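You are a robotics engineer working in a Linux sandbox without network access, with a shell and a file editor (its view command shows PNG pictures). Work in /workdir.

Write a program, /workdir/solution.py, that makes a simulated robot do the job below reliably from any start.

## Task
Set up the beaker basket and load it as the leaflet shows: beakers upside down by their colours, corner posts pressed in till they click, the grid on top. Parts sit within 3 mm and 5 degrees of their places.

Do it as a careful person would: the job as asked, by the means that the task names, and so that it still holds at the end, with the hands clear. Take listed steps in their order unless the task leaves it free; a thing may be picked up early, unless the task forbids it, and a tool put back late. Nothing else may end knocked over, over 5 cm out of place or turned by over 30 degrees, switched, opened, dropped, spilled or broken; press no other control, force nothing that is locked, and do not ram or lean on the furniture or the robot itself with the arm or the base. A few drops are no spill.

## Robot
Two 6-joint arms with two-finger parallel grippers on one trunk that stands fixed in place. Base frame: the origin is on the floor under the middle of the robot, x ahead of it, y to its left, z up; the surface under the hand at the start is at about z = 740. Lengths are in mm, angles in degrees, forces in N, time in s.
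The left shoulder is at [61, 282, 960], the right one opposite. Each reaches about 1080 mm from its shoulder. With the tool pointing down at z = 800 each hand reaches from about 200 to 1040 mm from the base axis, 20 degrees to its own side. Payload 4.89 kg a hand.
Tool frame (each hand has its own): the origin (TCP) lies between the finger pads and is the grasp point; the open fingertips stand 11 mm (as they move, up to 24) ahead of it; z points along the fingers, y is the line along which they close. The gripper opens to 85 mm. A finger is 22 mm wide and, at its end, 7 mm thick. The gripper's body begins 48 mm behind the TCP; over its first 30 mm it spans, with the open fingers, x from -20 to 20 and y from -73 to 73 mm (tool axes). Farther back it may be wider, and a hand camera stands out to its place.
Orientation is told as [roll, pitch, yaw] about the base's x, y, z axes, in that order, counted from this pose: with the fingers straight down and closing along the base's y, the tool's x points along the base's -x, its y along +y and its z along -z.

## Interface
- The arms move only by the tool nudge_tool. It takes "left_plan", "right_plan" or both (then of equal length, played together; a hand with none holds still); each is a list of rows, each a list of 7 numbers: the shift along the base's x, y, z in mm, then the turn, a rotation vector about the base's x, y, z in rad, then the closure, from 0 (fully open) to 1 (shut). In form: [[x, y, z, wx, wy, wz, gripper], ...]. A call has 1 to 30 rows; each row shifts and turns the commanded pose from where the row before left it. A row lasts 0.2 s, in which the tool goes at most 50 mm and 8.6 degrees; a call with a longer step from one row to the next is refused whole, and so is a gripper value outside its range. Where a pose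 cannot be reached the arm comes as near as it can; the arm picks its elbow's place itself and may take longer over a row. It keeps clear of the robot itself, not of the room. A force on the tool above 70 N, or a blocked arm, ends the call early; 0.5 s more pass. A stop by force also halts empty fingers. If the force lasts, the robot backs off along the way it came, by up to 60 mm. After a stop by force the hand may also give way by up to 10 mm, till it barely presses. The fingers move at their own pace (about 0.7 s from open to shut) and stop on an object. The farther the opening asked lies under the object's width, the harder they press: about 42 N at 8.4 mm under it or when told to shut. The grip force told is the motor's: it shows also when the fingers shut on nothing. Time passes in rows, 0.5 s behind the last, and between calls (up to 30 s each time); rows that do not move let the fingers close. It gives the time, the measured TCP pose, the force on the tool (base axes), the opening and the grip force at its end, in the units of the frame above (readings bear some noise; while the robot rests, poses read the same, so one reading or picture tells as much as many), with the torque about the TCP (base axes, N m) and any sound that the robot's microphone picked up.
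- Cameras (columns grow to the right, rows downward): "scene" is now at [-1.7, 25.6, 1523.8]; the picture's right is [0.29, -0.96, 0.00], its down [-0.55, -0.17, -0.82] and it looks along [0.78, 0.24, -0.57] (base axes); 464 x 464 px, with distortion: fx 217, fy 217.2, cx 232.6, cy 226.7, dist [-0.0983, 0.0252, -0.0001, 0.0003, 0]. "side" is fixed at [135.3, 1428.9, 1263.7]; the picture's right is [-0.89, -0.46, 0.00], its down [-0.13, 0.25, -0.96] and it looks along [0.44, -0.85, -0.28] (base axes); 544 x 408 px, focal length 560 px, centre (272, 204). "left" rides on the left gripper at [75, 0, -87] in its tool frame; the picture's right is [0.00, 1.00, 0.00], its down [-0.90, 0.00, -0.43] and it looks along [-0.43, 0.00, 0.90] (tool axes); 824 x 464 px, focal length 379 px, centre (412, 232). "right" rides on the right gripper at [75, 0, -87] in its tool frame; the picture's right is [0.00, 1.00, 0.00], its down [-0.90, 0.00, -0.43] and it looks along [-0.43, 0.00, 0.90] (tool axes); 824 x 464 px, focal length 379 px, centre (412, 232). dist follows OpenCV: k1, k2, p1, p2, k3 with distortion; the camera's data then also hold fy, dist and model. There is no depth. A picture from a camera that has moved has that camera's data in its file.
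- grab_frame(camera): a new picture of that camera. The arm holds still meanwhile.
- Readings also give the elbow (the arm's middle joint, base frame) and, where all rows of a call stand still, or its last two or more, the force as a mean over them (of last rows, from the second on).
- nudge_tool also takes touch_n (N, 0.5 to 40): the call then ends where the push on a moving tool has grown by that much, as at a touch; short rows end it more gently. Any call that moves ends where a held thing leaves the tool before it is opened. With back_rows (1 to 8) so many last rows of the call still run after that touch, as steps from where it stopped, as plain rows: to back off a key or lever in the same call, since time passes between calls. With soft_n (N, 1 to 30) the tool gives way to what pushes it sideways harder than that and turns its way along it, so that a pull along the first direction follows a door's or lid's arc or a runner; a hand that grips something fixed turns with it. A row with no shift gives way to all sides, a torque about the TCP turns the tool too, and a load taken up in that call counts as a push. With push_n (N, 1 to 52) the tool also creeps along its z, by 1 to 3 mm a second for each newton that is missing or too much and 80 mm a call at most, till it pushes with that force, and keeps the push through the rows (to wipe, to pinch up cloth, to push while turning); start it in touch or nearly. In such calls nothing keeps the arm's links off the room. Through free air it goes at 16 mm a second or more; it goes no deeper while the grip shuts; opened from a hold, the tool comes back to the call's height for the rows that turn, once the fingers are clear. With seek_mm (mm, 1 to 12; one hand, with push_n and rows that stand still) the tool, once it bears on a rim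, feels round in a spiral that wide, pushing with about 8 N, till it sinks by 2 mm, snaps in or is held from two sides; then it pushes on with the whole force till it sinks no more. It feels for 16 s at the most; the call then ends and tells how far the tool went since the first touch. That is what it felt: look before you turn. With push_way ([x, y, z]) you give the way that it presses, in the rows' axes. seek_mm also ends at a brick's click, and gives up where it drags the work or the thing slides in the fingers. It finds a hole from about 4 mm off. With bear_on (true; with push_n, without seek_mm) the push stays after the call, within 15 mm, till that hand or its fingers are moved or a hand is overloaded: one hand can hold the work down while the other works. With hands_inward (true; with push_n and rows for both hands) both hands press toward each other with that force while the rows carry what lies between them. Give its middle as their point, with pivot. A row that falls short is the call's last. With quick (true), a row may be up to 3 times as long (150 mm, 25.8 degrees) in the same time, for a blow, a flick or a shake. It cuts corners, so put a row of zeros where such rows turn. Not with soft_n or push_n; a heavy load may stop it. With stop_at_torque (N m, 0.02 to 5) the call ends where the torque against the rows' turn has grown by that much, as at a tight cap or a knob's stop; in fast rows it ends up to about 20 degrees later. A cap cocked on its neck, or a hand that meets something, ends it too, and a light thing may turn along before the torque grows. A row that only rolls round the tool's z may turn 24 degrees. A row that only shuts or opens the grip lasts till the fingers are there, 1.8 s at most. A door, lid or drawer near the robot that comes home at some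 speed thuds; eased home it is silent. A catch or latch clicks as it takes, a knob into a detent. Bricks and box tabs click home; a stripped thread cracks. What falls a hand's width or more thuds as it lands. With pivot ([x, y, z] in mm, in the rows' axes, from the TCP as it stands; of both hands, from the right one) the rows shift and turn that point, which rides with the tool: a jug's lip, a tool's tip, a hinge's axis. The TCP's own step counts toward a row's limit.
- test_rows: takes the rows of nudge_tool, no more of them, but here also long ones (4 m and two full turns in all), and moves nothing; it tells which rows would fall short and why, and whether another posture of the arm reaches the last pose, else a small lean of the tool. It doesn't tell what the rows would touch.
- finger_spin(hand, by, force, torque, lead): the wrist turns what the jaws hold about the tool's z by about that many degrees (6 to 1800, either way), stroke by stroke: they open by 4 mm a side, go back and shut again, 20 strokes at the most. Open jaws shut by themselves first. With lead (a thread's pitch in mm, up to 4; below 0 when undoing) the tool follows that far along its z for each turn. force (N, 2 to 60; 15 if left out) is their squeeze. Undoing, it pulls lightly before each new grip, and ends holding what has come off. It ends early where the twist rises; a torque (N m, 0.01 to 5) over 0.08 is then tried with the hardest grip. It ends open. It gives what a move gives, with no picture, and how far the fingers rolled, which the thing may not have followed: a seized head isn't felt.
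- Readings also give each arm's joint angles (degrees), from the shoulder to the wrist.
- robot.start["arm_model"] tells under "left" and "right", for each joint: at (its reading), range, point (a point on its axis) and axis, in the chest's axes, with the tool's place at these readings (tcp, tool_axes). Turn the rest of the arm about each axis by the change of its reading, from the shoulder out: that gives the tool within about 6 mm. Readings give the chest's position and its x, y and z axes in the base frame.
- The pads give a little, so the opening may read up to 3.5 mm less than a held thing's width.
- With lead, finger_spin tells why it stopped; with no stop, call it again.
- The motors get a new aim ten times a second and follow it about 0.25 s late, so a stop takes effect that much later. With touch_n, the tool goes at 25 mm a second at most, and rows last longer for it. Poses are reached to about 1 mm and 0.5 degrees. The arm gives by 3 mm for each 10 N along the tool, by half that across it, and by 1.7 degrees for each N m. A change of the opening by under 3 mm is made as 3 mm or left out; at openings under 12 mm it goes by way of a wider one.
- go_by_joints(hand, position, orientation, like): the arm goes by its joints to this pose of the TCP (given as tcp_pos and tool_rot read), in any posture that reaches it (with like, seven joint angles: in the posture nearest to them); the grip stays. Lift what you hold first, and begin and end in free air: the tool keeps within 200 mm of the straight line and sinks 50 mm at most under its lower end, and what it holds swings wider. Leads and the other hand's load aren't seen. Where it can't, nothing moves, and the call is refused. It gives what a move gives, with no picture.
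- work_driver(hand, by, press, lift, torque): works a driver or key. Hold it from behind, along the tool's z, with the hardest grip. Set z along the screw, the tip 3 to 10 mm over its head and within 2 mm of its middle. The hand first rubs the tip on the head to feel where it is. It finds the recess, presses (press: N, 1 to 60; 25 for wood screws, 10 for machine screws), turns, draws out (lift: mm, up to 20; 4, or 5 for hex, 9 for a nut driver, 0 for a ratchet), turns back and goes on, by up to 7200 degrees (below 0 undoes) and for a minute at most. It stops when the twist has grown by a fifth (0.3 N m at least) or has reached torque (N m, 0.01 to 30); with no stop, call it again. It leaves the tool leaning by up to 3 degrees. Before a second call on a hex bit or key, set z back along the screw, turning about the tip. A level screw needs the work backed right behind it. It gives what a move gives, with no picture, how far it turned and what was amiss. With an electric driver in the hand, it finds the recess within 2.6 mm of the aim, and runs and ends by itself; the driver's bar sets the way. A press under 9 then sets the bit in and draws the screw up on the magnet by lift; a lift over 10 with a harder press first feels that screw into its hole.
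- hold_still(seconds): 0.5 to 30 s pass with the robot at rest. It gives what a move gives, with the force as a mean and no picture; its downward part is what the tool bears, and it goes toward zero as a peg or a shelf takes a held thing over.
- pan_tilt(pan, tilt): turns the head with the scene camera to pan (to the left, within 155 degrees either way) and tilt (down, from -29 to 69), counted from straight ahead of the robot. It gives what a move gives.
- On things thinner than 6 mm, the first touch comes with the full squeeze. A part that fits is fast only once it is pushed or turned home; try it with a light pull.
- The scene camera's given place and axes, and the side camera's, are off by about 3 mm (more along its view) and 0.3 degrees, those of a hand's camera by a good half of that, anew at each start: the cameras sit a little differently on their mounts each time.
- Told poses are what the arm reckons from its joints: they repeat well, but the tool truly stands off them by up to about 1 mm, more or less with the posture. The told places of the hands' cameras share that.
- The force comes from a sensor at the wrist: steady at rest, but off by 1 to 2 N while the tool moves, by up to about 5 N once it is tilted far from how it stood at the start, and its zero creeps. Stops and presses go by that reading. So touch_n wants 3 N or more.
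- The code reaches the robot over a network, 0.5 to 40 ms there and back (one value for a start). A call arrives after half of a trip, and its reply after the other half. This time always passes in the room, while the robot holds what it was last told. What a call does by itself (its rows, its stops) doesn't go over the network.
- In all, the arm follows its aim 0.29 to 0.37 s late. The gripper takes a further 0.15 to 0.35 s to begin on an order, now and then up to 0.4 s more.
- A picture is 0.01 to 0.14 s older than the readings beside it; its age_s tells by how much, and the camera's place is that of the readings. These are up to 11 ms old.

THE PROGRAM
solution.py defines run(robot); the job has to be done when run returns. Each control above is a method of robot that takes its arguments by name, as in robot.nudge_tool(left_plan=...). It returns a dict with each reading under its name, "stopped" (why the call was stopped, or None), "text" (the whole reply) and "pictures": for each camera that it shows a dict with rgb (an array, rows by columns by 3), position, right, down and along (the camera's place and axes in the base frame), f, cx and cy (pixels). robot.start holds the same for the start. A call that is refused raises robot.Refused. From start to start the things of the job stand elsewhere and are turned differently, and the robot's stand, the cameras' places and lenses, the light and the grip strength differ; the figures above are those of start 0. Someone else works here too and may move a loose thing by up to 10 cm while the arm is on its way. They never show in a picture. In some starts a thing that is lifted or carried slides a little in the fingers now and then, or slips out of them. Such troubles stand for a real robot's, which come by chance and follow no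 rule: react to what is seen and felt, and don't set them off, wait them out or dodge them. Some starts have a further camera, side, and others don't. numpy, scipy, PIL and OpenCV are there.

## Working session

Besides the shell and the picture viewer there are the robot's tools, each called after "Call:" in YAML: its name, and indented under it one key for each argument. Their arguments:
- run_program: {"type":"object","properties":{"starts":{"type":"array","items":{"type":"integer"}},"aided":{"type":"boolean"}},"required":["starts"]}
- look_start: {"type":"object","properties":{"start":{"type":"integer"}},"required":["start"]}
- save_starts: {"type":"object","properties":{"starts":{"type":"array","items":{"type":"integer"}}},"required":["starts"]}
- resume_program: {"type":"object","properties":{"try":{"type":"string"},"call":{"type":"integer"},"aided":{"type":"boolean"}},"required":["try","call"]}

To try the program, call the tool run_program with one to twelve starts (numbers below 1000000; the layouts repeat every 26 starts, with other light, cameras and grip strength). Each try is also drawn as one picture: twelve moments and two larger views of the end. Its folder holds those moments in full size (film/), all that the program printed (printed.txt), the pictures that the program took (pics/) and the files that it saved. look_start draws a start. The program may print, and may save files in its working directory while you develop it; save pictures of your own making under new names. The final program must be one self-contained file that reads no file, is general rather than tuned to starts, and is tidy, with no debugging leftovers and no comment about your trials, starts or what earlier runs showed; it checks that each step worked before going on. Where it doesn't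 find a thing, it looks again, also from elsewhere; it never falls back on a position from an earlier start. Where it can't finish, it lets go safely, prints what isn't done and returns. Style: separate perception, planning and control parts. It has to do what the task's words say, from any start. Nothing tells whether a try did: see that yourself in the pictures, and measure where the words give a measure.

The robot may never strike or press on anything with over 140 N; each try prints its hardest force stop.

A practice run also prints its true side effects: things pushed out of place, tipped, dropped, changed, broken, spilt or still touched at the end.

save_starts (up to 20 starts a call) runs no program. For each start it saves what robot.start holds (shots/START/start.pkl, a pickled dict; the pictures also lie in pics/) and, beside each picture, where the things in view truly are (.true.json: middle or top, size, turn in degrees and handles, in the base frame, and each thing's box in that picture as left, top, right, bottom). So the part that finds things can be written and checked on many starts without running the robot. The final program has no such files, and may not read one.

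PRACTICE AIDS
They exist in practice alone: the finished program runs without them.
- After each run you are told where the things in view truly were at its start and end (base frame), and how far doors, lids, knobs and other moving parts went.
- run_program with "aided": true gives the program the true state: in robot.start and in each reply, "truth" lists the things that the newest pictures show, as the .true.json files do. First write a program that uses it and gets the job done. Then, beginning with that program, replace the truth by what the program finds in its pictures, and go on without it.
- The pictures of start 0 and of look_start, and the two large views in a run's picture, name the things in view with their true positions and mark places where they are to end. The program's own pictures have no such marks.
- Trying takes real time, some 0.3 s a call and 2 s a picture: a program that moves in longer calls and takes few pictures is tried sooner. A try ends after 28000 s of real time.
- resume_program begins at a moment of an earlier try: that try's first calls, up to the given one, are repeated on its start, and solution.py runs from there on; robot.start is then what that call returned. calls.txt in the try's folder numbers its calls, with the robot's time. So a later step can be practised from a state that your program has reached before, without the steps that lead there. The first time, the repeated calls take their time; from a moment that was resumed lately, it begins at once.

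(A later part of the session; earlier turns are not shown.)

```bash
cd /workdir && cat dev/src/30_perception.py dev/src/35_find.py
```

```text
# ======================================================================================
# Perception
# ======================================================================================

WORK_AREA = ((500.0, 1200.0), (-520.0, 860.0))
TABLE_CHROMA = np.array([0.03, -0.13])              # log(red / green), log(blue / green) in neutral light
STANDING_COLOURS = ("red", "blue", "yellow")        # of things that may hide others


class Camera:
    """What has been learnt about a hand's camera: its mounting error and its colour cast."""

    def __init__(self):
        self.correction = np.eye(4)
        self.cast = np.zeros(2)


class View:
    """One picture of a hand's camera."""

    def __init__(self, picture, camera, tool, opening, foreground=()):
        self.rgb = np.asarray(picture["rgb"])
        self.told = pose_of(picture["position"], Rotation.from_matrix(
            np.array([picture[key] for key in ("right", "down", "along")]).T).as_matrix())
        self.focal = float(picture["f"])
        self.centre = np.array([picture["cx"], picture["cy"]]) - 0.5
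        self.camera, self.tool = camera, tool
        self.maps = {}
        covered = self.silhouette(finger_pieces(opening), tool)
        for ball in foreground:
            pixel, depth = self.project(ball[:3])
            if depth > ball[3]:
                cv2.circle(covered, tuple(int(v) for v in pixel), int(1.2 * self.focal * ball[3] / depth), 1, -1)
        self.clear = 1 - cv2.dilate(covered, np.ones((9, 9), np.uint8))

    @property
    def pose(self):
        return self.told @ self.camera.correction

    def project(self, points, pose=None):
        """Pixels and depths of points in the base frame."""
        local = apply(inverse(self.pose if pose is None else pose), points)
        depth = local[..., 2]
        return local[..., :2] / np.maximum(depth, 1.0)[..., None] * self.focal + self.centre, depth

    def silhouette(self, pieces, pose):
        mask = np.zeros(self.rgb.shape[:2], np.uint8)
        for piece in pieces:
            pixels, depth = self.project(apply(pose, piece))
            if depth.min() > 10:
                cv2.fillConvexPoly(mask, cv2.convexHull(np.round(pixels * 8).astype(np.int32)), 1, shift=3)
        return mask

    def chroma(self):
        smooth = cv2.GaussianBlur(self.rgb.astype(np.float32), (0, 0), 0.8)
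        red, green, blue = cv2.split(np.log(smooth + 8))
        cast = self.camera.cast
        return red - green - float(cast[0]), blue - green - float(cast[1]), smooth.max(2)

    def shows(self, colour):
        """For each pixel, how well it fits the colour (0 to 1)."""
        if colour not in self.maps:
            self.maps[colour] = np.round(255 * colour_score(colour, *self.chroma())).astype(np.uint8)
        return self.maps[colour].astype(np.float32) / 255

    def open_to(self, colour):
        """Where a thing of that colour would be seen, if it were there."""
        hiding = [self.shows(other) for other in STANDING_COLOURS if other != colour and colour != "ink"]
        return self.clear * (1 - np.max(hiding, axis=0)) if hiding else self.clear.astype(np.float32)


def colour_score(colour, redness, blueness, level):
    if colour == "red":
        return ramp(redness, 0.2, 0.42) * ramp(blueness - 0.1 * redness, -0.55, -0.4)
    if colour == "blue":
        return ramp(blueness, 0.18, 0.32)
    if colour == "yellow":
        return ramp(blueness, -0.33, -0.55) * ramp(redness, -0.2, -0.08) * ramp(redness, 0.6, 0.4)
    if colour == "green":
        return ramp(blueness, -0.13, -0.26) * ramp(redness, -0.15, -0.3)
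    if colour == "teal":
        return ramp(redness, -0.2, -0.35) * ramp(np.abs(blueness - 0.02), 0.22, 0.14)
    if colour == "ink":
        darkest = level * np.exp(-np.abs(redness) - np.abs(blueness))
        paper = cv2.morphologyEx(darkest, cv2.MORPH_CLOSE, np.ones((75, 75), np.uint8))
        return ramp(darkest / (paper + 1), 0.75, 0.55) * ramp(paper, 60, 90)
    neutral = ramp(redness, -0.32, -0.2) * ramp(redness, 0.28, 0.15) * ramp(np.abs(blueness), 0.3, 0.2)
    coolness = blueness - redness
    if colour == "beige":
        return ramp(np.abs(redness), 0.25, 0.15) * ramp(coolness, -0.07, -0.11) * ramp(level, 70, 100)
    if colour == "grey":
        return neutral * ramp(coolness, -0.06, 0.03) * ramp(level, 240, 215)
    if colour == "black":
        return neutral * ramp(level, 105, 70) * ramp(coolness, -0.18, -0.09)
    return neutral * ramp(coolness, -0.13, -0.09) * ramp(level - 900 * np.maximum(coolness - 0.02, 0), 70, 110)


def sample(image, pixels):
    """Bilinear look-up at a 2-D array of pixel positions; zero outside the picture."""
    return cv2.remap(image, pixels.astype(np.float32), None, cv2.INTER_LINEAR)


def balance_colours(camera, views):
    """Takes the camera's colour cast from the table top, the commonest pale colour in the work area."""
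    points = lattice(np.arange(590, 940, 6), np.arange(-400, 700, 6), (TABLE_Z,))
    found = []
    for view in views:
        pixels = view.project(points)[0][None]
        redness, blueness, level = (sample(plane, pixels)[0] for plane in view.chroma())
        pale = (np.abs(redness) < 0.22) & (blueness > -0.36) & (blueness < 0.08) & (level > 120) & (level < 248)
        found.append(np.c_[redness, blueness][pale])
    found = np.vstack(found)
    if len(found) > 100:
        warmth = found[:, 0] - found[:, 1]
        warm = found[np.abs(warmth - np.percentile(warmth, 75)) < 0.04]
        camera.cast = camera.cast + np.median(warm, axis=0) - TABLE_CHROMA
        for view in views:
            view.maps.clear()


# ---- Coarse search: slide the part's colour pattern through the space that the views carve out ----

def scan(kind, views, area, rests, supports, count, allowed=None, cell=3.0):
    """The best rough poses of a kind of thing within the allowed places of an area, as (score, pose)."""
    margin = int((kind.radius + 25) / cell)
    xs, ys = (np.arange(low - margin * cell, high + margin * cell, cell) for low, high in area)
    plane = np.stack(np.meshgrid(xs, ys, [0.0], indexing="ij"), -1)[:, :, 0]
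    images = []
    for view in views:
        known = view.open_to(kind.colour)
        images.append(cv2.GaussianBlur(np.dstack([view.shows(kind.colour) * known, known]), (0, 0), 1.3))

    @lru_cache(maxsize=None)
    def layer(index):
        total = sum(sample(image, view.project(plane + Z * index * cell)[0]) for view, image in zip(views, images))
        return (total[..., 0] / (total[..., 1] + 0.15)) ** (1 if kind.form in ("grid", "leaflet") else 2)

    shape = (len(xs) - 2 * margin, len(ys) - 2 * margin)
    best, choice, options = np.zeros(shape, np.float32), np.zeros(shape, int), []
    for (rest, height, yaws), support in itertools.product(rests, supports):
        for yaw in yaws:
            rotation = turn(Z, yaw) @ rest
            centred = pose_of(Z * (support + height) - (rotation @ kind.middle) * (1, 1, 0), rotation)
            score = np.zeros(shape, np.float32)
            for points, weight in ((kind.filled, 1.0), (kind.empty, -0.8)):
                for i, j, k in np.round(apply(centred, points) / cell).astype(int) + (margin, margin, 0):
                    score += layer(k)[i:i + shape[0], j:j + shape[1]] * np.float32(weight / len(points))
            choice[score > best] = len(options)
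            best = np.maximum(best, score)
            options.append(centred)
    if allowed is not None:
        best *= allowed(plane[margin:-margin, margin:-margin].reshape(-1, 3)).reshape(shape)
    peaks = np.argwhere((best == cv2.dilate(best, np.ones((9, 9), np.uint8))) & (best > 0.14))
    peaks = sorted(peaks, key=lambda at: -best[tuple(at)])[:count]
    return [(float(best[i, j]), shifted(options[choice[i, j]], (xs[i + margin], ys[j + margin], 0)))
            for i, j in peaks]


# ---- Fine fit: pull the part's outline onto the edges in the pictures ----

def outline(kind, pose, view, spacing=3.0):
    """Points on the part's outline in a view (in its own frame) and their outward normals in the picture."""
    rims, fences = [], []
    for piece in kind.pieces:
        pixels, depth = view.project(apply(pose, piece))
        if depth.min() < 25:
            continue
        ring = cv2.convexHull(pixels.astype(np.float32), returnPoints=False)[:, 0]
        following = np.roll(ring, -1)
        sides = pixels[following] - pixels[ring]
        lengths = np.linalg.norm(sides, axis=1) + 1e-9
        normals = sides[:, ::-1] * (1, -1) / lengths[:, None]
        ends = np.cumsum(lengths)
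        stations = np.arange(0, ends[-1], max(spacing, ends[-1] / 400))
        side = np.searchsorted(ends, stations)
        share = 1 - (ends[side] - stations) / lengths[side]
        near, far = depth[ring[side]], depth[following[side]]
        share = (share * near / (share * near + (1 - share) * far))[:, None]
        rims.append((piece[ring[side]] * (1 - share) + piece[following[side]] * share, normals[side],
                     np.full(len(side), len(fences))))
        fences.append((normals, np.sum(normals * pixels[ring], axis=1)))
    if not rims:
        return np.zeros((0, 3)), np.zeros((0, 2))
    points, normals, owner = (np.concatenate(column) for column in zip(*rims))
    beside = view.project(apply(pose, points))[0] + normals
    outside = np.ones(len(points), bool)
    for index, (fence, offsets) in enumerate(fences):
        outside &= (owner == index) | ((beside @ fence.T - offsets).max(1) > 0.5)
    return points[outside], normals[outside]


def top_edges(kind, pose, view):
    """Like outline, for the sharp edges of the part's top face."""
    points, outward = kind.edges
    pixels, depth = view.project(apply(pose, points))
    along = view.project(apply(pose, points + np.cross(Z, outward) * 0.1))[0] - pixels
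    normals = along[:, ::-1] * (1, -1) / (np.linalg.norm(along, axis=1, keepdims=True) + 1e-9)
    normals *= np.sign(np.sum(normals * (view.project(apply(pose, points + outward))[0] - pixels), 1))[:, None]
    return points[depth > 25], normals[depth > 25]


@dataclass
class EdgeMatch:
    view: View
    points: np.ndarray           # on the part, in its frame
    normals: np.ndarray
    targets: np.ndarray          # the edge pixels found for them
    expected: int                # how many points should have found an edge

    def errors(self, pose, camera_pose=None):
        pixels = self.view.project(apply(pose, self.points), camera_pose)[0]
        return np.sum((pixels - self.targets) * self.normals, axis=1)


def match_edges(kind, pose, view, reach, sharp=False, hidden=None):
    """Looks for the part's edges up to reach pixels to either side of where the pose puts them."""
    points, normals = top_edges(kind, pose, view) if sharp else outline(kind, pose, view)
    pixels = view.project(apply(pose, points))[0]
    seen = np.all((pixels > 3) & (pixels < np.array(view.rgb.shape[1::-1]) - 4), axis=1)
    known = view.open_to(kind.colour) if hidden is None else view.open_to(kind.colour) * (1 - hidden)
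    if seen.any():
        seen[seen] = ((sample(known, (pixels - 3 * normals)[seen][None])[0] > 0.5)
                      & (sample(view.clear, (pixels + 2 * normals)[seen][None])[0] > 0))
    points, normals, pixels = points[seen], normals[seen], pixels[seen]
    if not len(points):
        return EdgeMatch(view, points, normals, pixels, 0)
    stations = np.arange(-np.ceil(reach) - 3, np.ceil(reach) + 3.1, 0.5)
    probes = pixels[:, None] + normals[:, None] * stations[None, :, None]
    rgb, colour = sample(view.rgb.astype(np.float32), probes), sample(view.shows(kind.colour), probes)
    slope = np.linalg.norm(rgb[:, 6:-4] - rgb[:, 4:-6], axis=2)
    before, peak, after = slope[:, :-2], slope[:, 1:-1], slope[:, 2:]
    inner, outer = (colour[:, 1:-11] + colour[:, 3:-9]) / 2, (colour[:, 9:-3] + colour[:, 11:-1]) / 2
    contrast = inner if sharp else inner - outer
    stations = stations[6:-6]
    merit = contrast * np.sqrt(peak) * np.exp(-(stations / reach) ** 2)
    merit *= (peak >= before) & (peak >= after) & (peak > 5) & (contrast > 0.3)
    rows, best = np.arange(len(points)), merit.argmax(1)
    found = merit[rows, best] > 0
    bulge = np.maximum((2 * peak - before - after)[rows, best], 1e-6)
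    offsets = stations[best] + np.clip(0.25 * (after - before)[rows, best] / bulge, -0.25, 0.25)
    blends = np.minimum(inner, outer)[:, len(stations) // 2] > 0.6
    expected = len(points) if sharp else int(len(points) - 0.6 * np.sum(blends & ~found))
    return EdgeMatch(view, points[found], normals[found], (pixels + normals * offsets[:, None])[found], expected)


def fit(kind, pose, views, slack, reaches=(6.0, 4.0, 2.5, 1.5), sharp=False, hidden=None, axes=np.eye(3)):
    """Refines a pose; returns it with the share of the outline that lies on edges.

    slack is how far the given pose may be off, as three shifts (mm) and three turns (degrees) in the
    given axes; reaches are the search widths (mm) of the successive rounds.
    """
    basis = np.kron(np.eye(2), axes) * np.concatenate([slack[:3], np.radians(slack[3:])])
    about_middle = pose @ pose_of(kind.middle)

    def posed(state):
        return displaced(about_middle, basis @ state) @ pose_of(np.negative(kind.middle))

    def pixels_per_mm(view):
        return view.focal / max(float(view.project(about_middle[:3, 3])[1]), 80.0)

    state, matches = np.zeros(6), []
    for reach in reaches:
        widths = [max(2.0, reach * pixels_per_mm(view)) for view in views]
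        matches = [match_edges(kind, posed(state), view, width, sharp, hidden) for view, width in zip(views, widths)]
        scale = np.concatenate([np.full(len(m.points), width / 3.5) for m, width in zip(matches, widths)])
        if len(scale) < 8:
            return pose, 0.0
        for _ in range(3):
            trials = [posed(state + nudge) for nudge in np.vstack([np.zeros(6), 1e-3 * np.eye(6)])]
            errors = np.array([np.concatenate([m.errors(trial) for m in matches]) for trial in trials])
            slopes = (errors[1:] - errors[0]) / 1e-3
            weighted = slopes * 0.5 / (1 + (errors[0] / scale) ** 2) ** 2
            state -= np.linalg.solve(weighted @ slopes.T + np.eye(6), weighted @ errors[0] + state)
    pose = posed(state)
    hits = sum(np.sum(np.abs(m.errors(pose)) < max(1.3, 0.8 * pixels_per_mm(m.view))) for m in matches)
    return pose, float(hits / max(sum(m.expected for m in matches), 25))


def colour_share(kind, pose, views):
    """How much of the part's visible silhouette has the part's colour."""
    shown = area = 0.0
    for view in views:
        inside = view.silhouette(kind.pieces, pose) * view.open_to(kind.colour)
        shown, area = shown + np.sum(inside * view.shows(kind.colour)), area + np.sum(inside)
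    return float(shown / max(area, 60.0))


# ---- Finding things ----

LOOSE = np.array([8, 8, 6, 8, 8, 8.0])
LEVEL = np.array([8, 8, 0.7, 0.2, 0.2, 5.0])
MIN_QUALITY = 0.42


def examine(kind, pose, views, reaches=(9.0, 6.0, 4.0, 3.0, 2.0, 1.5)):
    """Fits a thing of that kind near the pose and rates how well the views bear it out."""
    if kind.form in ("basket", "board"):
        pose, support = fit(kind, pose, views, LEVEL, reaches)
    else:
        pose, support = fit(kind, pose, views, LOOSE, reaches)
    if kind.edges is not None:
        pose, support = fit(kind, pose, views, LEVEL, (2.2, 1.6, 1.2), sharp=True)
    return Thing(kind, pose, support * colour_share(kind, pose, views), list(views))


def overlap(first, second):
    """Whether two things would have to lie in the same place."""
    return bool(np.mean(first.distance_to(apply(second.pose, second.kind.filled)) < 1.5) > 0.3)


def detect(kind, views, area, count, world, rests=None, supports=(TABLE_Z + 5,)):
    """Up to count new things of a kind within an area, the surest first."""
    found = []
    for _, rough in scan(kind, views, area, rests or kind.rests, supports, 2 * count + 8, world.is_open_table):
        if any(overlap(other, Thing(kind, rough)) for other in world.things):
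            continue
        guesses = [rough]
        if kind.form == "post":
            guesses.append(rough @ pose_of(rotation=turn(X, 180)))
        found += [examine(kind, guess, views) for guess in guesses]
    things = []
    for thing in sorted(found, key=lambda thing: -thing.quality):
        if thing.quality >= MIN_QUALITY and not any(overlap(other, thing) for other in world.things + things):
            things.append(thing)
    return things[:count]


def find_table(views, cell=5.0):
    """The table top's extents within the work area."""
    xs, ys = (np.arange(low - 60, high, cell) for low, high in WORK_AREA)
    plane = np.stack(np.meshgrid(xs, ys, [TABLE_Z], indexing="ij"), -1)[:, :, 0]
    top = np.max([sample(view.shows("beige") * view.clear, view.project(plane)[0]) for view in views], axis=0)
    top = cv2.morphologyEx((cv2.blur(top, (3, 3)) > 0.5).astype(np.uint8), cv2.MORPH_OPEN, np.ones((5, 5), np.uint8))
    rows, columns = np.flatnonzero(top.sum(1) * cell > 200), np.flatnonzero(top.sum(0) * cell > 150)
    if not len(rows) or not len(columns):
        return WORK_AREA
    return (xs[rows[0]], xs[rows[-1]]), (ys[columns[0]], ys[columns[-1]])


def area_around(point, reach):
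    return (point[0] - reach, point[0] + reach), (point[1] - reach, point[1] + reach)


def levelled(pose, z=TABLE_Z):
    return pose_of((*pose[:2, 3], z), turn(Z, heading(pose[:3, 0])))


def calibrate(camera, views, basket_pose, basket_known):
    """Finds the camera's mounting error from views of the basket; returns the basket's pose, or None."""
    matches = []
    for view in views:
        pose = fit(BASKET, basket_pose, [view], np.array([8, 8, 4, 0.5, 0.5, 3]), (8.0, 5.0, 3.0, 2.0))[0]
        pose, support = fit(BASKET, pose, [view], np.array([3, 3, 3, 0.5, 0.5, 1]), (2.2, 1.6, 1.2), sharp=True)
        if support > 0.5:
            matches.append(match_edges(BASKET, pose, view, 2.0, sharp=True))
    if len(matches) < (1 if basket_known else 3):
        return None
    basket_slack = np.array([0.02, 0.02, 0.02, 1e-4, 1e-4, 1e-4] if basket_known else [10, 10, 0.15, 3e-4, 3e-4, 0.1])
    camera_slack = np.array([1.0, 1.0, 1.0, 0.001, 0.001, 0.001])

    def unpack(state):
        return displaced(np.eye(4), state[:6] * camera_slack), displaced(basket_pose, state[6:] * basket_slack)

    def errors(state):
        correction, pose = unpack(state)
        return np.concatenate([m.errors(pose, m.view.told @ correction) for m in matches] + [state])

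    solution = least_squares(errors, np.zeros(12), loss="soft_l1", f_scale=0.5)
    if np.median(np.abs(solution.fun)) > 0.55:
        return None
    camera.correction, pose = unpack(solution.x)
    return pose


def find_leaflet(views):
    found = scan(LEAFLET, views, ((900.0, 1300.0), WORK_AREA[1]), LEAFLET.rests, (TABLE_Z,), 1)
    return Thing(LEAFLET, found[0][1], found[0][0]) if found and found[0][0] > 0.4 else None


def read_leaflet(leaflet, view):
    """The colour that the leaflet's view from above gives to each cell, or None if it is unclear."""
    spot = np.vstack([circle(radius, 0, 8) for radius in (2, 4.5)])
    spots = np.array([PLAN_VIEW_MIDDLE + np.array([*cell, 0]) * PLAN_VIEW_SCALE + spot for cell in CELLS])
    tint = (view.shows("red") - view.shows("blue")) * view.clear
    readings = [sample(tint, view.project(apply(leaflet.pose, spots + shift))[0]).mean(1)
                for shift in lattice(range(-10, 11, 2), range(-10, 11, 2), (0,))]
    clearest = max(readings, key=lambda reading: np.abs(reading).min())
    if np.abs(clearest).min() < 0.12:
        return None
    return ["red" if value > 0 else "blue" for value in clearest]


class World:
    """Everything that has been seen on the table."""

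    def __init__(self):
        self.things = []
        self.table = WORK_AREA

    def of_kind(self, kind):
        return [thing for thing in self.things if thing.kind is kind]

    def loose(self, kind):
        return [thing for thing in self.of_kind(kind) if not thing.placed]

    @property
    def basket(self):
        return self.of_kind(BASKET)[0]

    def inset(self, points):
        """How far points lie inside the table's edges."""
        (near, far), (right, left) = self.table
        return np.min([points[:, 0] - near, far - points[:, 0], points[:, 1] - right, left - points[:, 1]], axis=0)

    def is_open_table(self, points):
        free = self.inset(points) > -12
        for leaflet in self.of_kind(LEAFLET):
            free &= leaflet.distance_to(points * (1, 1, 0) + Z * (TABLE_Z + 10)) > 0
        return free

    def clearance(self, balls, ignore=()):
        """The least gap between balls and things. Gaps to level tops count fourfold, their heights being exact."""
        centres, radii = balls[:, :3], balls[:, 3]
        least = 4 * np.min(centres[:, 2] - radii - TABLE_Z)
        for thing in self.things:
            near = np.linalg.norm(centres - thing.middle, axis=1) - radii < thing.kind.radius + 40
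            if thing in ignore or not near.any():
                continue
            local = apply(inverse(thing.pose), centres[near])
            gaps = [np.min(solid_distance(solid, local) - radii[near]) for solid in thing.kind.solids]
            if thing.kind.form == "board":
                gaps[0] *= 4
            least = min(least, min(gaps) - (8 if thing.kind is LEAFLET else 0))
        return float(least)
```

```bash
cd /workdir && cat dev/src/40_planning.py dev/src/50_control.py
```

```text
# ======================================================================================
# Planning
# ======================================================================================

LEAST_GAP = 2.5
TRAVEL_GAP = 12.0
CAMERA_IN_TOOL = np.array([75.0, 0.0, -87.0])
SIGHT_IN_TOOL = unit([-0.33, 0.0, 0.94])            # the middle of the view that the fingers leave free
PARKED = {"left": pose_of((470, 520, 1050), TOOL_DOWN), "right": pose_of((470, -480, 1050), TOOL_DOWN)}


@dataclass(eq=False)
class Grasp:
    hold: np.ndarray
    width: float                 # of the part between the fingers
    opening: float               # before gripping and after letting go
    squeeze: float               # how far under the width the fingers are sent
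    cost: float


def make_grasp(tip_middle, lean, width, opening, cost, squeeze=9.0):
    """A grasp across the part's y with the fingertips' middle at the given point of the part."""
    rotation = tool_rotation(0, lean)
    tool = pose_of(np.asarray(tip_middle) - rotation[:, 2] * fingertip(width), rotation)
    return Grasp(inverse(tool), width, opening, squeeze, cost)


def tip_reaching(x, z, lowest, lean):
    """Where the fingertips' middle is if the fingers run through (x, z) and reach down to lowest."""
    sine, cosine = np.sin(np.radians(lean)), np.cos(np.radians(lean))
    beyond = (z - lowest - 11 * abs(sine)) / cosine
    return np.array([x + beyond * sine, 0, z - beyond * cosine])


@lru_cache(maxsize=None)
def grasps_for(kind):
    steep = (0, 12, -12, 24, -24)
    if kind.form == "divider":
        places = (0,) if kind is LONG_DIVIDER else (-22, 22)
        return [make_grasp(tip_reaching(x, 48, 37, lean), lean, 4, 24, abs(lean) / 6) for x in places for lean in steep]
    if kind.form == "grid":
        return [make_grasp(tip_reaching(0, 19, 9, lean), lean, 12, 34, abs(lean) / 6) for lean in steep + (36, -36)]
    if kind.form == "beaker":
        by_base = [make_grasp(tip_reaching(0, 72, 60, lean), lean, 45, 64, (lean / 22) ** 2, squeeze=6.0)
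                   for lean in steep + (34, -34, 45, -45, 56, -56, 68, -68)]
        by_mouth = [make_grasp((4 * np.sign(lean), 0, 24), lean, 56, 76, 6, squeeze=6.0) for lean in (130, -130)]
        return by_base + by_mouth
    grasps = [make_grasp(tip_reaching(0, 7, -8, lean), lean, 18, 34, abs(lean) / 12) for lean in steep]
    for lean, sign in itertools.product((36, 45, 54, 63, 76, 90, 104), (1, -1)):
        across = np.array([sign * np.cos(np.radians(lean)), 0, np.sin(np.radians(lean))])
        corner = np.array([sign * 7.6, 0, lean / 8 if lean <= 90 else -9])
        tip_middle = corner - 11 * across * (1 if lean <= 90 else -1)
        grasps.append(make_grasp(tip_middle, sign * lean, 18, 30, 1 + abs(lean - 45) / 30))
    return grasps


def equivalent_poses(kind, pose):
    """The poses that differ from this one only by the part's symmetry."""
    if not kind.round:
        return [pose, pose @ pose_of(rotation=turn(Z, 180))]
    axis = pose[:3, 2]
    tilt = angle_between(axis, Z)
    base = turn(Z, heading(axis)) @ turn(Y, tilt)
    spins = range(0, 360, 12) if abs(tilt - 90) > 35 else (0, 180, 12, -12, 168, 192)
    return [pose_of(pose[:3, 3], base @ turn(Z, spin)) for spin in spins]


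@lru_cache(maxsize=None)
def part_balls(kind):
    """Points spread over a part's edges, as balls without size."""
    groups = []
    for form, low, high in kind.solids:
        if form == "box":
            groups.append(lattice(*(np.linspace(a, b, 2 + int((b - a) / 14)) for a, b in zip(low, high))))
        else:
            groups += [circle(end[3], end[2], 12) for end in np.linspace(low, high, 3)]
    points = np.vstack(groups)
    return np.c_[points, np.zeros(len(points))]


def carried(balls, pose):
    return np.c_[apply(pose, balls[:, :3]), balls[:, 3]]


def posture_cost(joints):
    return abs(joints[5]) / 110 + max(0, 32 - joints[2]) / 12 + max(0, abs(joints[4] - 90) - 40) / 10


@dataclass(eq=False)
class Stance:
    """A tool pose that holds a part where it stands or is to stand, and how far to lift from there."""
    tool: np.ndarray
    lift: float
    cost: float


@dataclass(eq=False)
class Transfer:
    thing: Thing
    side: str
    grasp: Grasp
    pick: Stance
    place: Stance
    seat: object                 # None if the part is only put down elsewhere, to be taken anew
    cost: float


@dataclass(eq=False)
class Seat:
    """Where a part belongs, in the basket's frame."""
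    kind: Kind
    pose: np.ndarray
    part: Thing = None


class Planner:
    def __init__(self, world):
        self.world = world

    def gap(self, side, tool, joints, opening, ignore=(), load=None):
        """The least gap between the arm, with the balls of a load in its tool's frame, and the things."""
        balls = [carried(hand_balls(round(opening)), tool), arm_balls(side, joints)]
        if load is not None:
            balls.append(carried(load, tool))
        return self.world.clearance(np.vstack(balls), ignore)

    def travel_height(self, ignore):
        """The height at which a carried part clears the things that stand about."""
        tops = [apply(thing.pose, part_balls(thing.kind)[:, :3])[:, 2].max() for thing in self.world.things
                if thing.kind is not LEAFLET and thing not in ignore]
        return max(tops) + TRAVEL_GAP + 4

    def stance(self, side, kind, pose, grasp, ignore, lift, near=None):
        """The best way for that hand to hold the part at this pose with this grasp, or None."""
        options = []
        for variant in equivalent_poses(kind, pose):
            tool = variant @ inverse(grasp.hold)
            if tool[2, 2] > -0.33:
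                continue
            joints = solve_joints(side, tool)
            raised = None if joints is None else solve_joints(side, shifted(tool, Z * lift))
            if raised is not None:
                cost = (posture_cost(joints) + posture_cost(raised)) / 2 + 5 * abs(tool[2, 1])
                options.append((cost + (0 if near is None else turn_between(tool, near) / 10), tool, joints))
        best = None
        for cost, tool, joints in sorted(options, key=lambda option: option[0]):
            if best is not None and cost >= best.cost:
                break
            sweep = [carried(hand_balls(grasp.opening), shifted(tool, Z * up)) for up in (0, 20, 45)]
            gap = min(self.world.clearance(np.vstack(sweep), ignore), self.gap(side, tool, joints, grasp.width, ignore))
            cost += 0.7 * max(0, 9 - gap)
            if gap >= LEAST_GAP and (best is None or cost < best.cost):
                best = Stance(tool, lift, cost)
        return best

    def stances(self, kind, pose, ignore, among=None):
        """The best stance for each hand and grasp that has one."""
        lift = max(45.0, self.travel_height(ignore) - apply(pose, part_balls(kind)[:, :3])[:, 2].min())
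        keys = itertools.product(SIDES, grasps_for(kind)) if among is None else among
        found = {(side, grasp): self.stance(side, kind, pose, grasp, ignore, lift) for side, grasp in keys}
        return {key: stance for key, stance in found.items() if stance is not None}

    def transfer(self, things, seats):
        """The easiest move of one of the things to one of the seats, else to a place on the way there."""
        picks = {thing: self.stances(thing.kind, thing.pose, [thing]) for thing in things}
        places = {}
        for seat in seats:
            goal = Thing(seat.kind, self.world.basket.pose @ seat.pose)
            in_the_way = [thing for thing in things if np.linalg.norm(thing.middle - goal.middle) < 25]
            places[seat] = self.stances(seat.kind, goal.pose, things if len(things) == 1 else in_the_way)
        direct = [Transfer(thing, *key, pick, places[seat][key], seat, key[1].cost + pick.cost + places[seat][key].cost)
                  for thing, seat in itertools.product(things, seats) if thing.kind is seat.kind
                  for key, pick in picks[thing].items() if key in places[seat]]
        if direct:
            hardness = {seat: min([key[1].cost + stance.cost for key, stance in places[seat].items()], default=0)
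                        for seat in seats}
            return min(direct, key=lambda move: move.cost - 1.2 * hardness[move.seat])
        for thing in things:
            finals = {key: stance for seat in seats if seat.kind is thing.kind for key, stance in places[seat].items()}
            move = self.relay(thing, picks[thing], finals) if picks[thing] and finals else None
            if move is not None:
                return move
        return None

    def free_places(self, thing, margin):
        """Points on the table or a board with room for the thing, the handiest first."""
        (near, far), (right, left) = self.world.table
        points = lattice(np.arange(near, min(far, 950), 22), np.arange(right, left, 22), (TABLE_Z,))
        room = (30 if thing.kind.form == "beaker" else thing.kind.radius) + margin
        free = self.world.inset(points) > room + 20
        for other in self.world.things:
            solids = other.kind.solids
            if other.kind.form == "board":
                inset = np.min(solids[0][2][:2] - np.abs(apply(inverse(other.pose), points)[:, :2]), axis=1)
                free &= np.abs(inset) > room - margin / 2
                points[inset > 0, 2] += BOARD_HEIGHT
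                solids = solids[1:]
            if other is not thing:
                local = apply(inverse(other.pose), points * (1, 1, 0) + Z * (TABLE_Z + 16))
                free &= np.min([solid_distance(solid, local) for solid in solids], axis=0) > room
        points = points[free]
        stretch = np.max([np.linalg.norm(points - shoulder_of(side), axis=1) for side in SIDES], axis=0)
        return points[np.argsort(np.maximum(stretch, 870) + 0.15 * np.linalg.norm(points - thing.middle, axis=1))]

    def relay(self, thing, picks, finals):
        """A move to a free place from which one of the final stances' grasps can take the thing."""
        kind = thing.kind
        upturned = kind.form == "beaker" and thing.pose[2, 2] < -0.6
        rest, height, _ = kind.rests[1 if upturned else 0]
        yaws = (0,) if kind.form == "beaker" and not upturned else range(0, 360, 30)
        moves, tried = [], []
        for place in itertools.chain(*(self.free_places(thing, margin) for margin in (24, 8))):
            if any(np.linalg.norm(place - other) < 35 for other in tried):
                continue
            tried.append(place)
            for yaw in yaws:
                pose = pose_of(place + Z * height, turn(Z, yaw) @ rest)
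                pose = shifted(pose, (place - apply(pose, kind.middle)) * (1, 1, 0))
                onward = self.stances(kind, pose, [thing], finals)
                if onward:
                    later = min(key[1].cost + stance.cost + finals[key].cost for key, stance in onward.items())
                    moves += [Transfer(thing, *key, picks[key], stance, None,
                                       key[1].cost + picks[key].cost + stance.cost + later)
                              for key, stance in self.stances(kind, pose, [thing], picks).items()]
            if (moves and len(tried) >= 5) or len(tried) >= 40:
                break
        return min(moves, key=lambda move: move.cost, default=None)

    def vantage(self, side, target, reach, yaw, lean=0.0, ignore=(), load=None):
        """A tool pose whose camera sees the target from about that far, yaw away from the arm's direction."""
        outward = heading(target - shoulder_of(side))
        best = None
        for extra_yaw, extra_lean, factor in sorted(itertools.product(
                (0, 20, -20, 45, -45, 75, -75), (0, 10, 20, 30, 42), (1.0, 1.25, 1.6)), key=self.detour):
            cost = self.detour((extra_yaw, extra_lean, factor))
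            if best is not None and cost >= best[0]:
                break
            rotation = tool_rotation(outward + yaw + extra_yaw, lean + extra_lean)
            tool = pose_of(target - rotation @ (CAMERA_IN_TOOL + SIGHT_IN_TOOL * reach * factor), rotation)
            joints = solve_joints(side, tool)
            if joints is None or self.gap(side, tool, joints, FULL_OPENING, load=load) < 2 * TRAVEL_GAP:
                continue
            sight = np.linspace(target, apply(tool, CAMERA_IN_TOOL), 30)[2:]
            cost += 6 * (self.world.clearance(np.c_[sight, np.zeros(len(sight))], ignore) < 4)
            if best is None or cost < best[0]:
                best = (cost, tool)
        return None if best is None else best[1]

    @staticmethod
    def detour(change):
        return abs(change[0]) / 20 + change[1] / 11 + (change[2] - 1) * 9

    def route(self, side, start, goal, opening, load, other_arm):
        """Closely spaced tool poses from start to goal that keep clear of things and the other arm, or None."""
        def gap_at(tool, joints):
            own = np.vstack([carried(hand_balls(round(opening)), tool), arm_balls(side, joints)])
            apart = np.linalg.norm(own[:, None, :3] - other_arm[:, :3], axis=2) - own[:, None, 3] - other_arm[:, 3]
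            return min(self.gap(side, tool, joints, opening, load=load), apart.min() - 15)

        def swept(stops):
            angles = [solve_joints(side, stop, 6.0) for stop in stops]
            if any(joints is None for joints in angles):
                return None
            path = []
            for first, second, a, b in zip(stops, stops[1:], angles, angles[1:]):
                count = 1 + int(max(distance(first, second) / 12, np.abs(b - a).max() / 3))
                for joints in np.linspace(a, b, count + 1)[1:]:
                    tool = arm_chain(side, joints)[0]
                    allowed = min(TRAVEL_GAP, *(gap - 1.5 + distance(tool, end) / 8 for end, gap in ends))
                    if gap_at(tool, joints) < allowed:
                        return None
                    path.append(tool)
            return path

        def drawn_in(tool, up, back):
            return shifted(tool, Z * up + unit((shoulder_of(side) - tool[:3, 3]) * (1, 1, 0)) * back)

        if solve_joints(side, start, 6.0) is None or solve_joints(side, goal, 6.0) is None:
            return None
        ends = [(end, gap_at(end, solve_joints(side, end, 6.0))) for end in (start, goal)]
        detours = [[]] + [[drawn_in(end, up, back) for end in (start, goal)] for up, back in
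                          ((25, 0), (30, 30), (60, 0), (70, 60), (110, 0), (130, 120), (60, 200), (200, 250))]
        return next((path for via in detours if (path := swept([start, *via, goal])) is not None), None)


# ======================================================================================
# Control
# ======================================================================================

MAX_ROWS = 30


class Trouble(Exception):
    """A step did not go as planned."""


class Hand:
    """Moves one arm and keeps track of the pose that it has been told to take."""

    def __init__(self, robot, side, readings):
        self.robot, self.side, self.readings = robot, side, readings
        self.camera = Camera()
        self.aim = self.tool
        self.opening = FULL_OPENING

    def reading(self, name):
        return self.readings[f"{self.side}_{name}"]

    @property
    def tool(self):
        rotation = Rotation.from_euler("xyz", self.reading("tool_rot"), degrees=True).as_matrix()
        return pose_of(self.reading("tcp_pos"), rotation @ TOOL_DOWN)

    @property
    def width(self):
        return float(self.reading("grip_width"))

    @property
    def force(self):
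        return np.array(self.reading("ft_force"), float)

    def balls(self):
        joints = np.delete(self.reading("joint angles"), 2)
        return np.vstack([arm_balls(self.side, joints), carried(hand_balls(round(self.width)), self.tool)])

    def send(self, poses, **options):
        """Sends one row for each pose; returns why the arm stopped early, or None."""
        closure = float(np.clip(1 - self.opening / FULL_OPENING, 0, 1))
        for first in range(0, len(poses), MAX_ROWS):
            batch = [self.aim] + poses[first:first + MAX_ROWS]
            rows = [[*map(float, step_between(a, b)), closure] for a, b in zip(batch, batch[1:])]
            reply = self.robot.nudge_tool(**{self.side + "_plan": rows}, **options)
            self.readings.update(reply)
            if reply["stopped"]:
                self.aim = self.nearest_on(batch)
                return reply["stopped"]
            self.aim = batch[-1]
        return None

    def nearest_on(self, poses):
        """Where on a path the tool was stopped."""
        tool = self.tool
        fine = [displaced(a, step_between(a, b) * share) for a, b in zip(poses, poses[1:])
                for share in np.linspace(0, 1, 3 + int(distance(a, b) / 0.2 + turn_between(a, b) / 0.1))]
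        nearest = min(fine, key=lambda pose: distance(pose, tool) + 2 * turn_between(pose, tool))
        return nearest if distance(nearest, tool) < 4 and turn_between(nearest, tool) < 2 else tool

    def paced(self, path, pace):
        """Row ends along a path, at most pace mm (and a like turn) apart."""
        path = [self.aim] + list(path)
        lengths = [max(distance(a, b), 5.6 * turn_between(a, b), 1e-6) for a, b in zip(path, path[1:])]
        ends = np.concatenate([[0], np.cumsum(lengths)])
        rows = []
        for station in np.linspace(0, ends[-1], int(np.ceil(ends[-1] / pace)) + 1)[1:]:
            index = min(int(np.searchsorted(ends, station)) - 1, len(lengths) - 1)
            share = (station - ends[index]) / lengths[index]
            rows.append(displaced(path[index], step_between(path[index], path[index + 1]) * share))
        return rows

    def follow(self, path, pace=42.0):
        """Moves through free air and comes to rest."""
        stopped = self.send(self.paced(path, pace) + [path[-1]] * 2)
        if stopped:
            raise Trouble(stopped)
        error = step_between(self.aim, self.tool)
        if np.linalg.norm(error[:3]) > 5 or np.linalg.norm(error[3:]) > 0.04:
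            self.aim = self.tool
            raise Trouble(f"the {self.side} hand fell short of its aim")
        self.aim = displaced(self.aim, 0.3 * error)

    def feel(self, goal, force, pace):
        """Moves in a straight line until the push has grown by force; tells whether it did."""
        return self.send(self.paced([goal], pace), touch_n=force) is not None

    def set_opening(self, opening):
        self.opening = max(0.0, opening)
        self.send([self.aim] * 3)

    def look(self, other):
        picture = self.robot.grab_frame(camera=self.side)["pictures"][self.side]
        return View(picture, self.camera, self.tool, self.width, other.balls())
```

```bash
cd /workdir && cat dev/src/60_job.py dev/tail.py
```

```text
# ======================================================================================
# The job
# ======================================================================================

PART_COUNTS = {LONG_DIVIDER: 1, GRID: 1, BEAKERS["red"]: 4, BEAKERS["blue"]: 2, SHORT_DIVIDER: 2, POST: 4}
SURVEYS = {"left": [(620, 560, 0), (620, 290, 0), (620, 20, 0), (790, 130, 22), (790, 480, 22)],
           "right": [(620, -380, 0), (620, -120, 0), (800, -50, 18), (800, -300, 18)]}
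CALIBRATION_VIEWS = {"left": [(-105, 10, 260), (-50, 0, 280), (0, 25, 300), (0, 0, 230), (50, 0, 280), (105, 10, 260)],
                     "right": [(-40, 10, 300), (0, 25, 420), (40, 10, 300)]}
PRE_GRASP = 42.0


class Job:
    def __init__(self, robot):
        self.readings = dict(robot.start)
        self.hands = {side: Hand(robot, side, self.readings) for side in SIDES}
        self.world = World()
        self.planner = Planner(self.world)
        self.steps = []
        self.held = None             # (side, thing, hold) while a part is in a hand

    # ---- Getting about and looking ----

    def load(self, side):
        if self.held is None or self.held[0] != side:
            return None
        return carried(part_balls(self.held[1].kind), self.held[2])

    def travel(self, side, goal, opening=None):
        hand = self.hands[side]
        widest = max(hand.width, opening or 0)
        path = self.planner.route(side, hand.aim, goal, widest, self.load(side), self.hands[OTHER[side]].balls())
        if path is None:
            raise Trouble(f"no clear way for the {side} hand")
        if opening is not None:
            hand.opening = opening
        hand.follow(path, 42.0 if self.load(side) is None else 30.0)

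    def park(self, side):
        if distance(self.hands[side].aim, PARKED[side]) > 10:
            self.travel(side, PARKED[side])

    def go(self, side, goal, opening=None):
        self.park(OTHER[side])
        self.travel(side, goal, opening)

    def look(self, side):
        return self.hands[side].look(self.hands[OTHER[side]])

    def look_at(self, side, target, angles, ignore=()):
        """Views of a point, one for each (yaw, lean, distance) from which it can be seen."""
        views = []
        for yaw, lean, reach in angles:
            tool = self.planner.vantage(side, target, reach, yaw, lean, ignore, self.load(side))
            if tool is not None:
                self.go(side, tool, FULL_OPENING if self.load(side) is None else None)
                views.append(self.look(side))
        return views

    def overview(self, side, yaw=0.0):
        views = []
        for x, y, lean in SURVEYS[side]:
            tool = pose_of((x, y, 1040 - lean), tool_rotation(yaw, lean))
            if solve_joints(side, tool) is not None:
                self.go(side, tool, FULL_OPENING)
                views.append(self.look(side))
        return views

    # ---- Taking stock ----

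    def take_stock(self):
        world = self.world
        views = {}
        for side in ("right", "left"):
            views[side] = self.overview(side)
            balance_colours(self.hands[side].camera, views[side])
        everything = views["left"] + views["right"]
        world.table = find_table(everything)
        world.things += detect(BASKET, views["left"], WORK_AREA, 1, world, supports=(TABLE_Z,))
        basket = world.basket
        sheet = self.look_at("left", basket.middle + (230, 0, 70), [(0, 35, 420)])
        leaflet = find_leaflet(sheet)
        colours = read_leaflet(leaflet, sheet[0])
        world.things.append(leaflet)
        world.things += [thing for kind in BEAKERS.values() for thing in detect(kind, everything, WORK_AREA, 6, world)]
        for side in SIDES:
            close = self.look_at(side, apply(basket.pose, (0, 0, RIM)), CALIBRATION_VIEWS[side], [basket])
            pose = calibrate(self.hands[side].camera, close, levelled(basket.pose), side == "right")
            if side == "left":
                basket.pose = pose
        world.things = [basket, leaflet]
        for kind, count in PART_COUNTS.items():
            world.things += detect(kind, everything, WORK_AREA, count, world, kind.rests[:1 + kind.round])
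        self.find_boards(everything)
        self.steps = [
            [Seat(LONG_DIVIDER, pose_of((0, 0, FLOOR)))],
            [Seat(SHORT_DIVIDER, pose_of((x, 0, FLOOR), turn(Z, 90))) for x in CROSS_SLOTS],
            [Seat(BEAKERS[colour], pose_of((*cell, FLOOR))) for cell, colour in zip(CELLS, colours)],
            [Seat(POST, pose_of((*socket, RIM - POST_FOOT))) for socket in SOCKETS],
            [Seat(GRID, pose_of((0, 0, RIM - POST_FOOT + POST_SHOULDER)))]]

    def find_boards(self, views):
        bare = World()
        for board in detect(BEAKER_BOARD, views, WORK_AREA, 2, bare, supports=(TABLE_Z,)):
            def stands_on(kind):
                return [thing for thing in self.world.of_kind(kind) if board.distance_to(thing.middle[None])[0] < 35]
            marks = [apply(inverse(board.pose), thing.middle)[1] for thing in stands_on(SHORT_DIVIDER)]
            backward = marks[0] > 0 if marks else board.pose[0, 1] < 0
            pose = levelled(board.pose) @ pose_of(rotation=turn(Z, 180 * backward))
            self.world.things.append(Thing(GRID_BOARD if stands_on(LONG_DIVIDER) else BEAKER_BOARD, pose))

    def track(self, thing, views):
        """Updates a thing from new views, also if it has been moved; tells whether it was seen."""
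        seen = examine(thing.kind, thing.pose, views)
        if thing.kind is POST:
            flipped = examine(POST, seen.pose @ pose_of(rotation=turn(X, 180)), views)
            seen = max(seen, flipped, key=lambda option: option.quality)
        if seen.quality < 0.62:
            self.world.things.remove(thing)
            found = detect(thing.kind, views, area_around(thing.middle, 130), 1, self.world)
            self.world.things.append(thing)
            seen = max([seen] + found, key=lambda option: option.quality)
        if seen.quality < MIN_QUALITY:
            return False
        thing.pose, thing.quality, thing.views = seen.pose, seen.quality, views
        return True

    def locate(self, side, thing):
        reach = 190 + 0.7 * thing.kind.radius
        views = self.look_at(side, thing.middle, [(-50, 5, reach), (50, 5, reach)], [thing])
        if not self.track(thing, views):
            self.world.things.remove(thing)
            raise Trouble(f"the {thing.kind.name} is no longer where it was")

    # ---- Moving parts ----

    def pick(self, move):
        hand, thing, grasp = self.hands[move.side], move.thing, move.grasp
        tool = move.pick.tool
        self.go(move.side, shifted(tool, Z * move.pick.lift), grasp.opening)
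        hand.follow([shifted(tool, Z * PRE_GRASP)])
        view = self.look(move.side)
        self.note("pregrasp", thing, view)
        if hand.feel(tool, 6, 4) and distance(hand.tool, tool) > 2.5:
            raise Trouble(f"the fingers met something on their way to the {thing.kind.name}")
        hand.set_opening(grasp.width - grasp.squeeze)
        self.note("gripped", thing, None)
        if not max(grasp.width - 5, 0.3) < hand.width < grasp.width + 4:
            raise Trouble(f"the {thing.kind.name} is not between the fingers")
        self.world.things.remove(thing)
        self.held = (move.side, thing, grasp.hold)
        hand.follow([shifted(hand.aim, Z * 20)], 10)
        hand.follow([shifted(tool, Z * move.pick.lift)], 30)

    def put(self, move):
        hand, thing, grasp = self.hands[move.side], move.thing, move.grasp
        tool = move.place.tool
        self.go(move.side, shifted(tool, Z * move.place.lift))
        self.note("hover", thing, self.look(move.side))
        entry = {"divider": RIM - FLOOR, "beaker": RIM - FLOOR, "post": 16, "grid": 17}[thing.kind.form]
        hand.follow([shifted(tool, Z * ((entry if move.seat else 0) + 8))], 25)
        self.note("entry", thing, self.look(move.side))
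        for force in (5, 12, 25, 40):
            touched = hand.feel(shifted(tool, -Z * (1 + 0.3 * force)), force, 2.4 if force == 5 else 1.0)
            self.note(f"lowered {force} {touched} {hand.tool[:3, 3] - tool[:3, 3]}", thing, None)
            if hand.tool[2, 3] - tool[2, 3] < 1.0 or thing.kind.form in ("beaker", "grid") or not move.seat:
                break
        thing.pose = tool @ grasp.hold
        hand.set_opening(grasp.opening)
        self.held = None
        self.world.things.append(thing)
        hand.follow([shifted(tool, Z * move.place.lift)], 25)
        self.note("left", thing, self.look(move.side))
        if move.seat:
            move.seat.part, thing.placed = thing, True

    def note(self, *args):
        pass

    def do_step(self, seats):
        for _ in range(3 * len(seats)):
            empty = [seat for seat in seats if seat.part is None]
            if not empty:
                return
            things = [thing for kind in {seat.kind for seat in empty} for thing in self.world.loose(kind)]
            move = self.planner.transfer(things, empty)
            if move is None:
                raise Trouble("no way")
            self.locate(move.side, move.thing)
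            move = self.planner.transfer([move.thing], [seat for seat in empty if seat.kind is move.thing.kind])
            self.pick(move)
            self.put(move)

    def carry_out(self):
        self.take_stock()
        for seats in self.steps:
            self.do_step(seats)
        for side in SIDES:
            self.park(side)


def run(robot):
    Job(robot).carry_out()


# ---------------- development only ----------------
import pickle, traceback, time
np.set_printoptions(precision=1,suppress=True,linewidth=200)
class Spy:
    def __init__(s,robot):
        s.r=robot; s.start=robot.start; s.Refused=robot.Refused; s.n=0; s.truth=robot.start.get('truth',[]); s.last=robot.start
    def __getattr__(s,name):
        f=getattr(s.r,name)
        def call(**kw):
            s.n+=1; r=f(**kw); s.truth=r.get('truth',s.truth)
            if name!='grab_frame':
                s.last=r
                extra=[l for l in r['text'].split('\n') if not l.startswith(('left_','right_','time_s','chest','head','left joints','right joints')) and 'changed by as much' not in l]
                if extra: print('   #',s.n,extra,[k for k in r if 'sound' in k or 'heard' in k])
            return r
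        return call
def true_err(spy,kind,pose):
    name={'beaker':'juice beaker','basket':'beaker basket'}.get(kind.form,kind.name)
    c=apply(pose,{'basket':(0,0,32),'grid':(0,0,13.5)}.get(kind.form,kind.middle))
    ts=[t for t in spy.truth if t['name']==name]
    if not ts: return ''
    t=min(ts,key=lambda t:np.linalg.norm(t['centre']-c))
    a=wrap(t['yaw']+90-heading(pose[:3,2]))*(t['tilt']>45) if kind.round else wrap(2*(t['yaw']-heading(pose[:3,0])))/2
    return '(true-est %.1f %.1f %.1f y%.1f t%.1f)'%(*(t['centre']-c),a,t['tilt']-angle_between(pose[:3,2],Z))
def run(robot):
    spy=Spy(robot); job=Job(spy); notes=[]
    def note(tag,thing,view):
        side=job.held[0] if job.held else min(SIDES,key=lambda s:distance(job.hands[s].tool,thing.pose)); h=job.hands[side]
        pose=h.tool@job.held[2] if job.held else thing.pose
        print(spy.n,tag,thing.kind.name,side,'q%.2f'%thing.quality,true_err(spy,thing.kind,pose),'w',h.width,'F',h.force,'lean %.0f'%angle_between(h.tool[:3,2],-Z))
        notes.append(dict(n=spy.n,tag=tag,kind=thing.kind.name,pose=pose,side=side,tool=h.tool,width=h.width,corr=h.camera.correction,cast=h.camera.cast,truth=spy.truth,world=[(t.kind.name,t.pose,t.placed) for t in job.world.things]))
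    job.note=note
    try: job.carry_out()
    except Exception: print(traceback.format_exc())
    print(job.world.table,[(t.kind.name,t.middle) for t in job.world.things if not t.placed])
    pickle.dump(notes,open('notes.pkl','wb'))
    print(' '*3000+'cpu',time.process_time())
```

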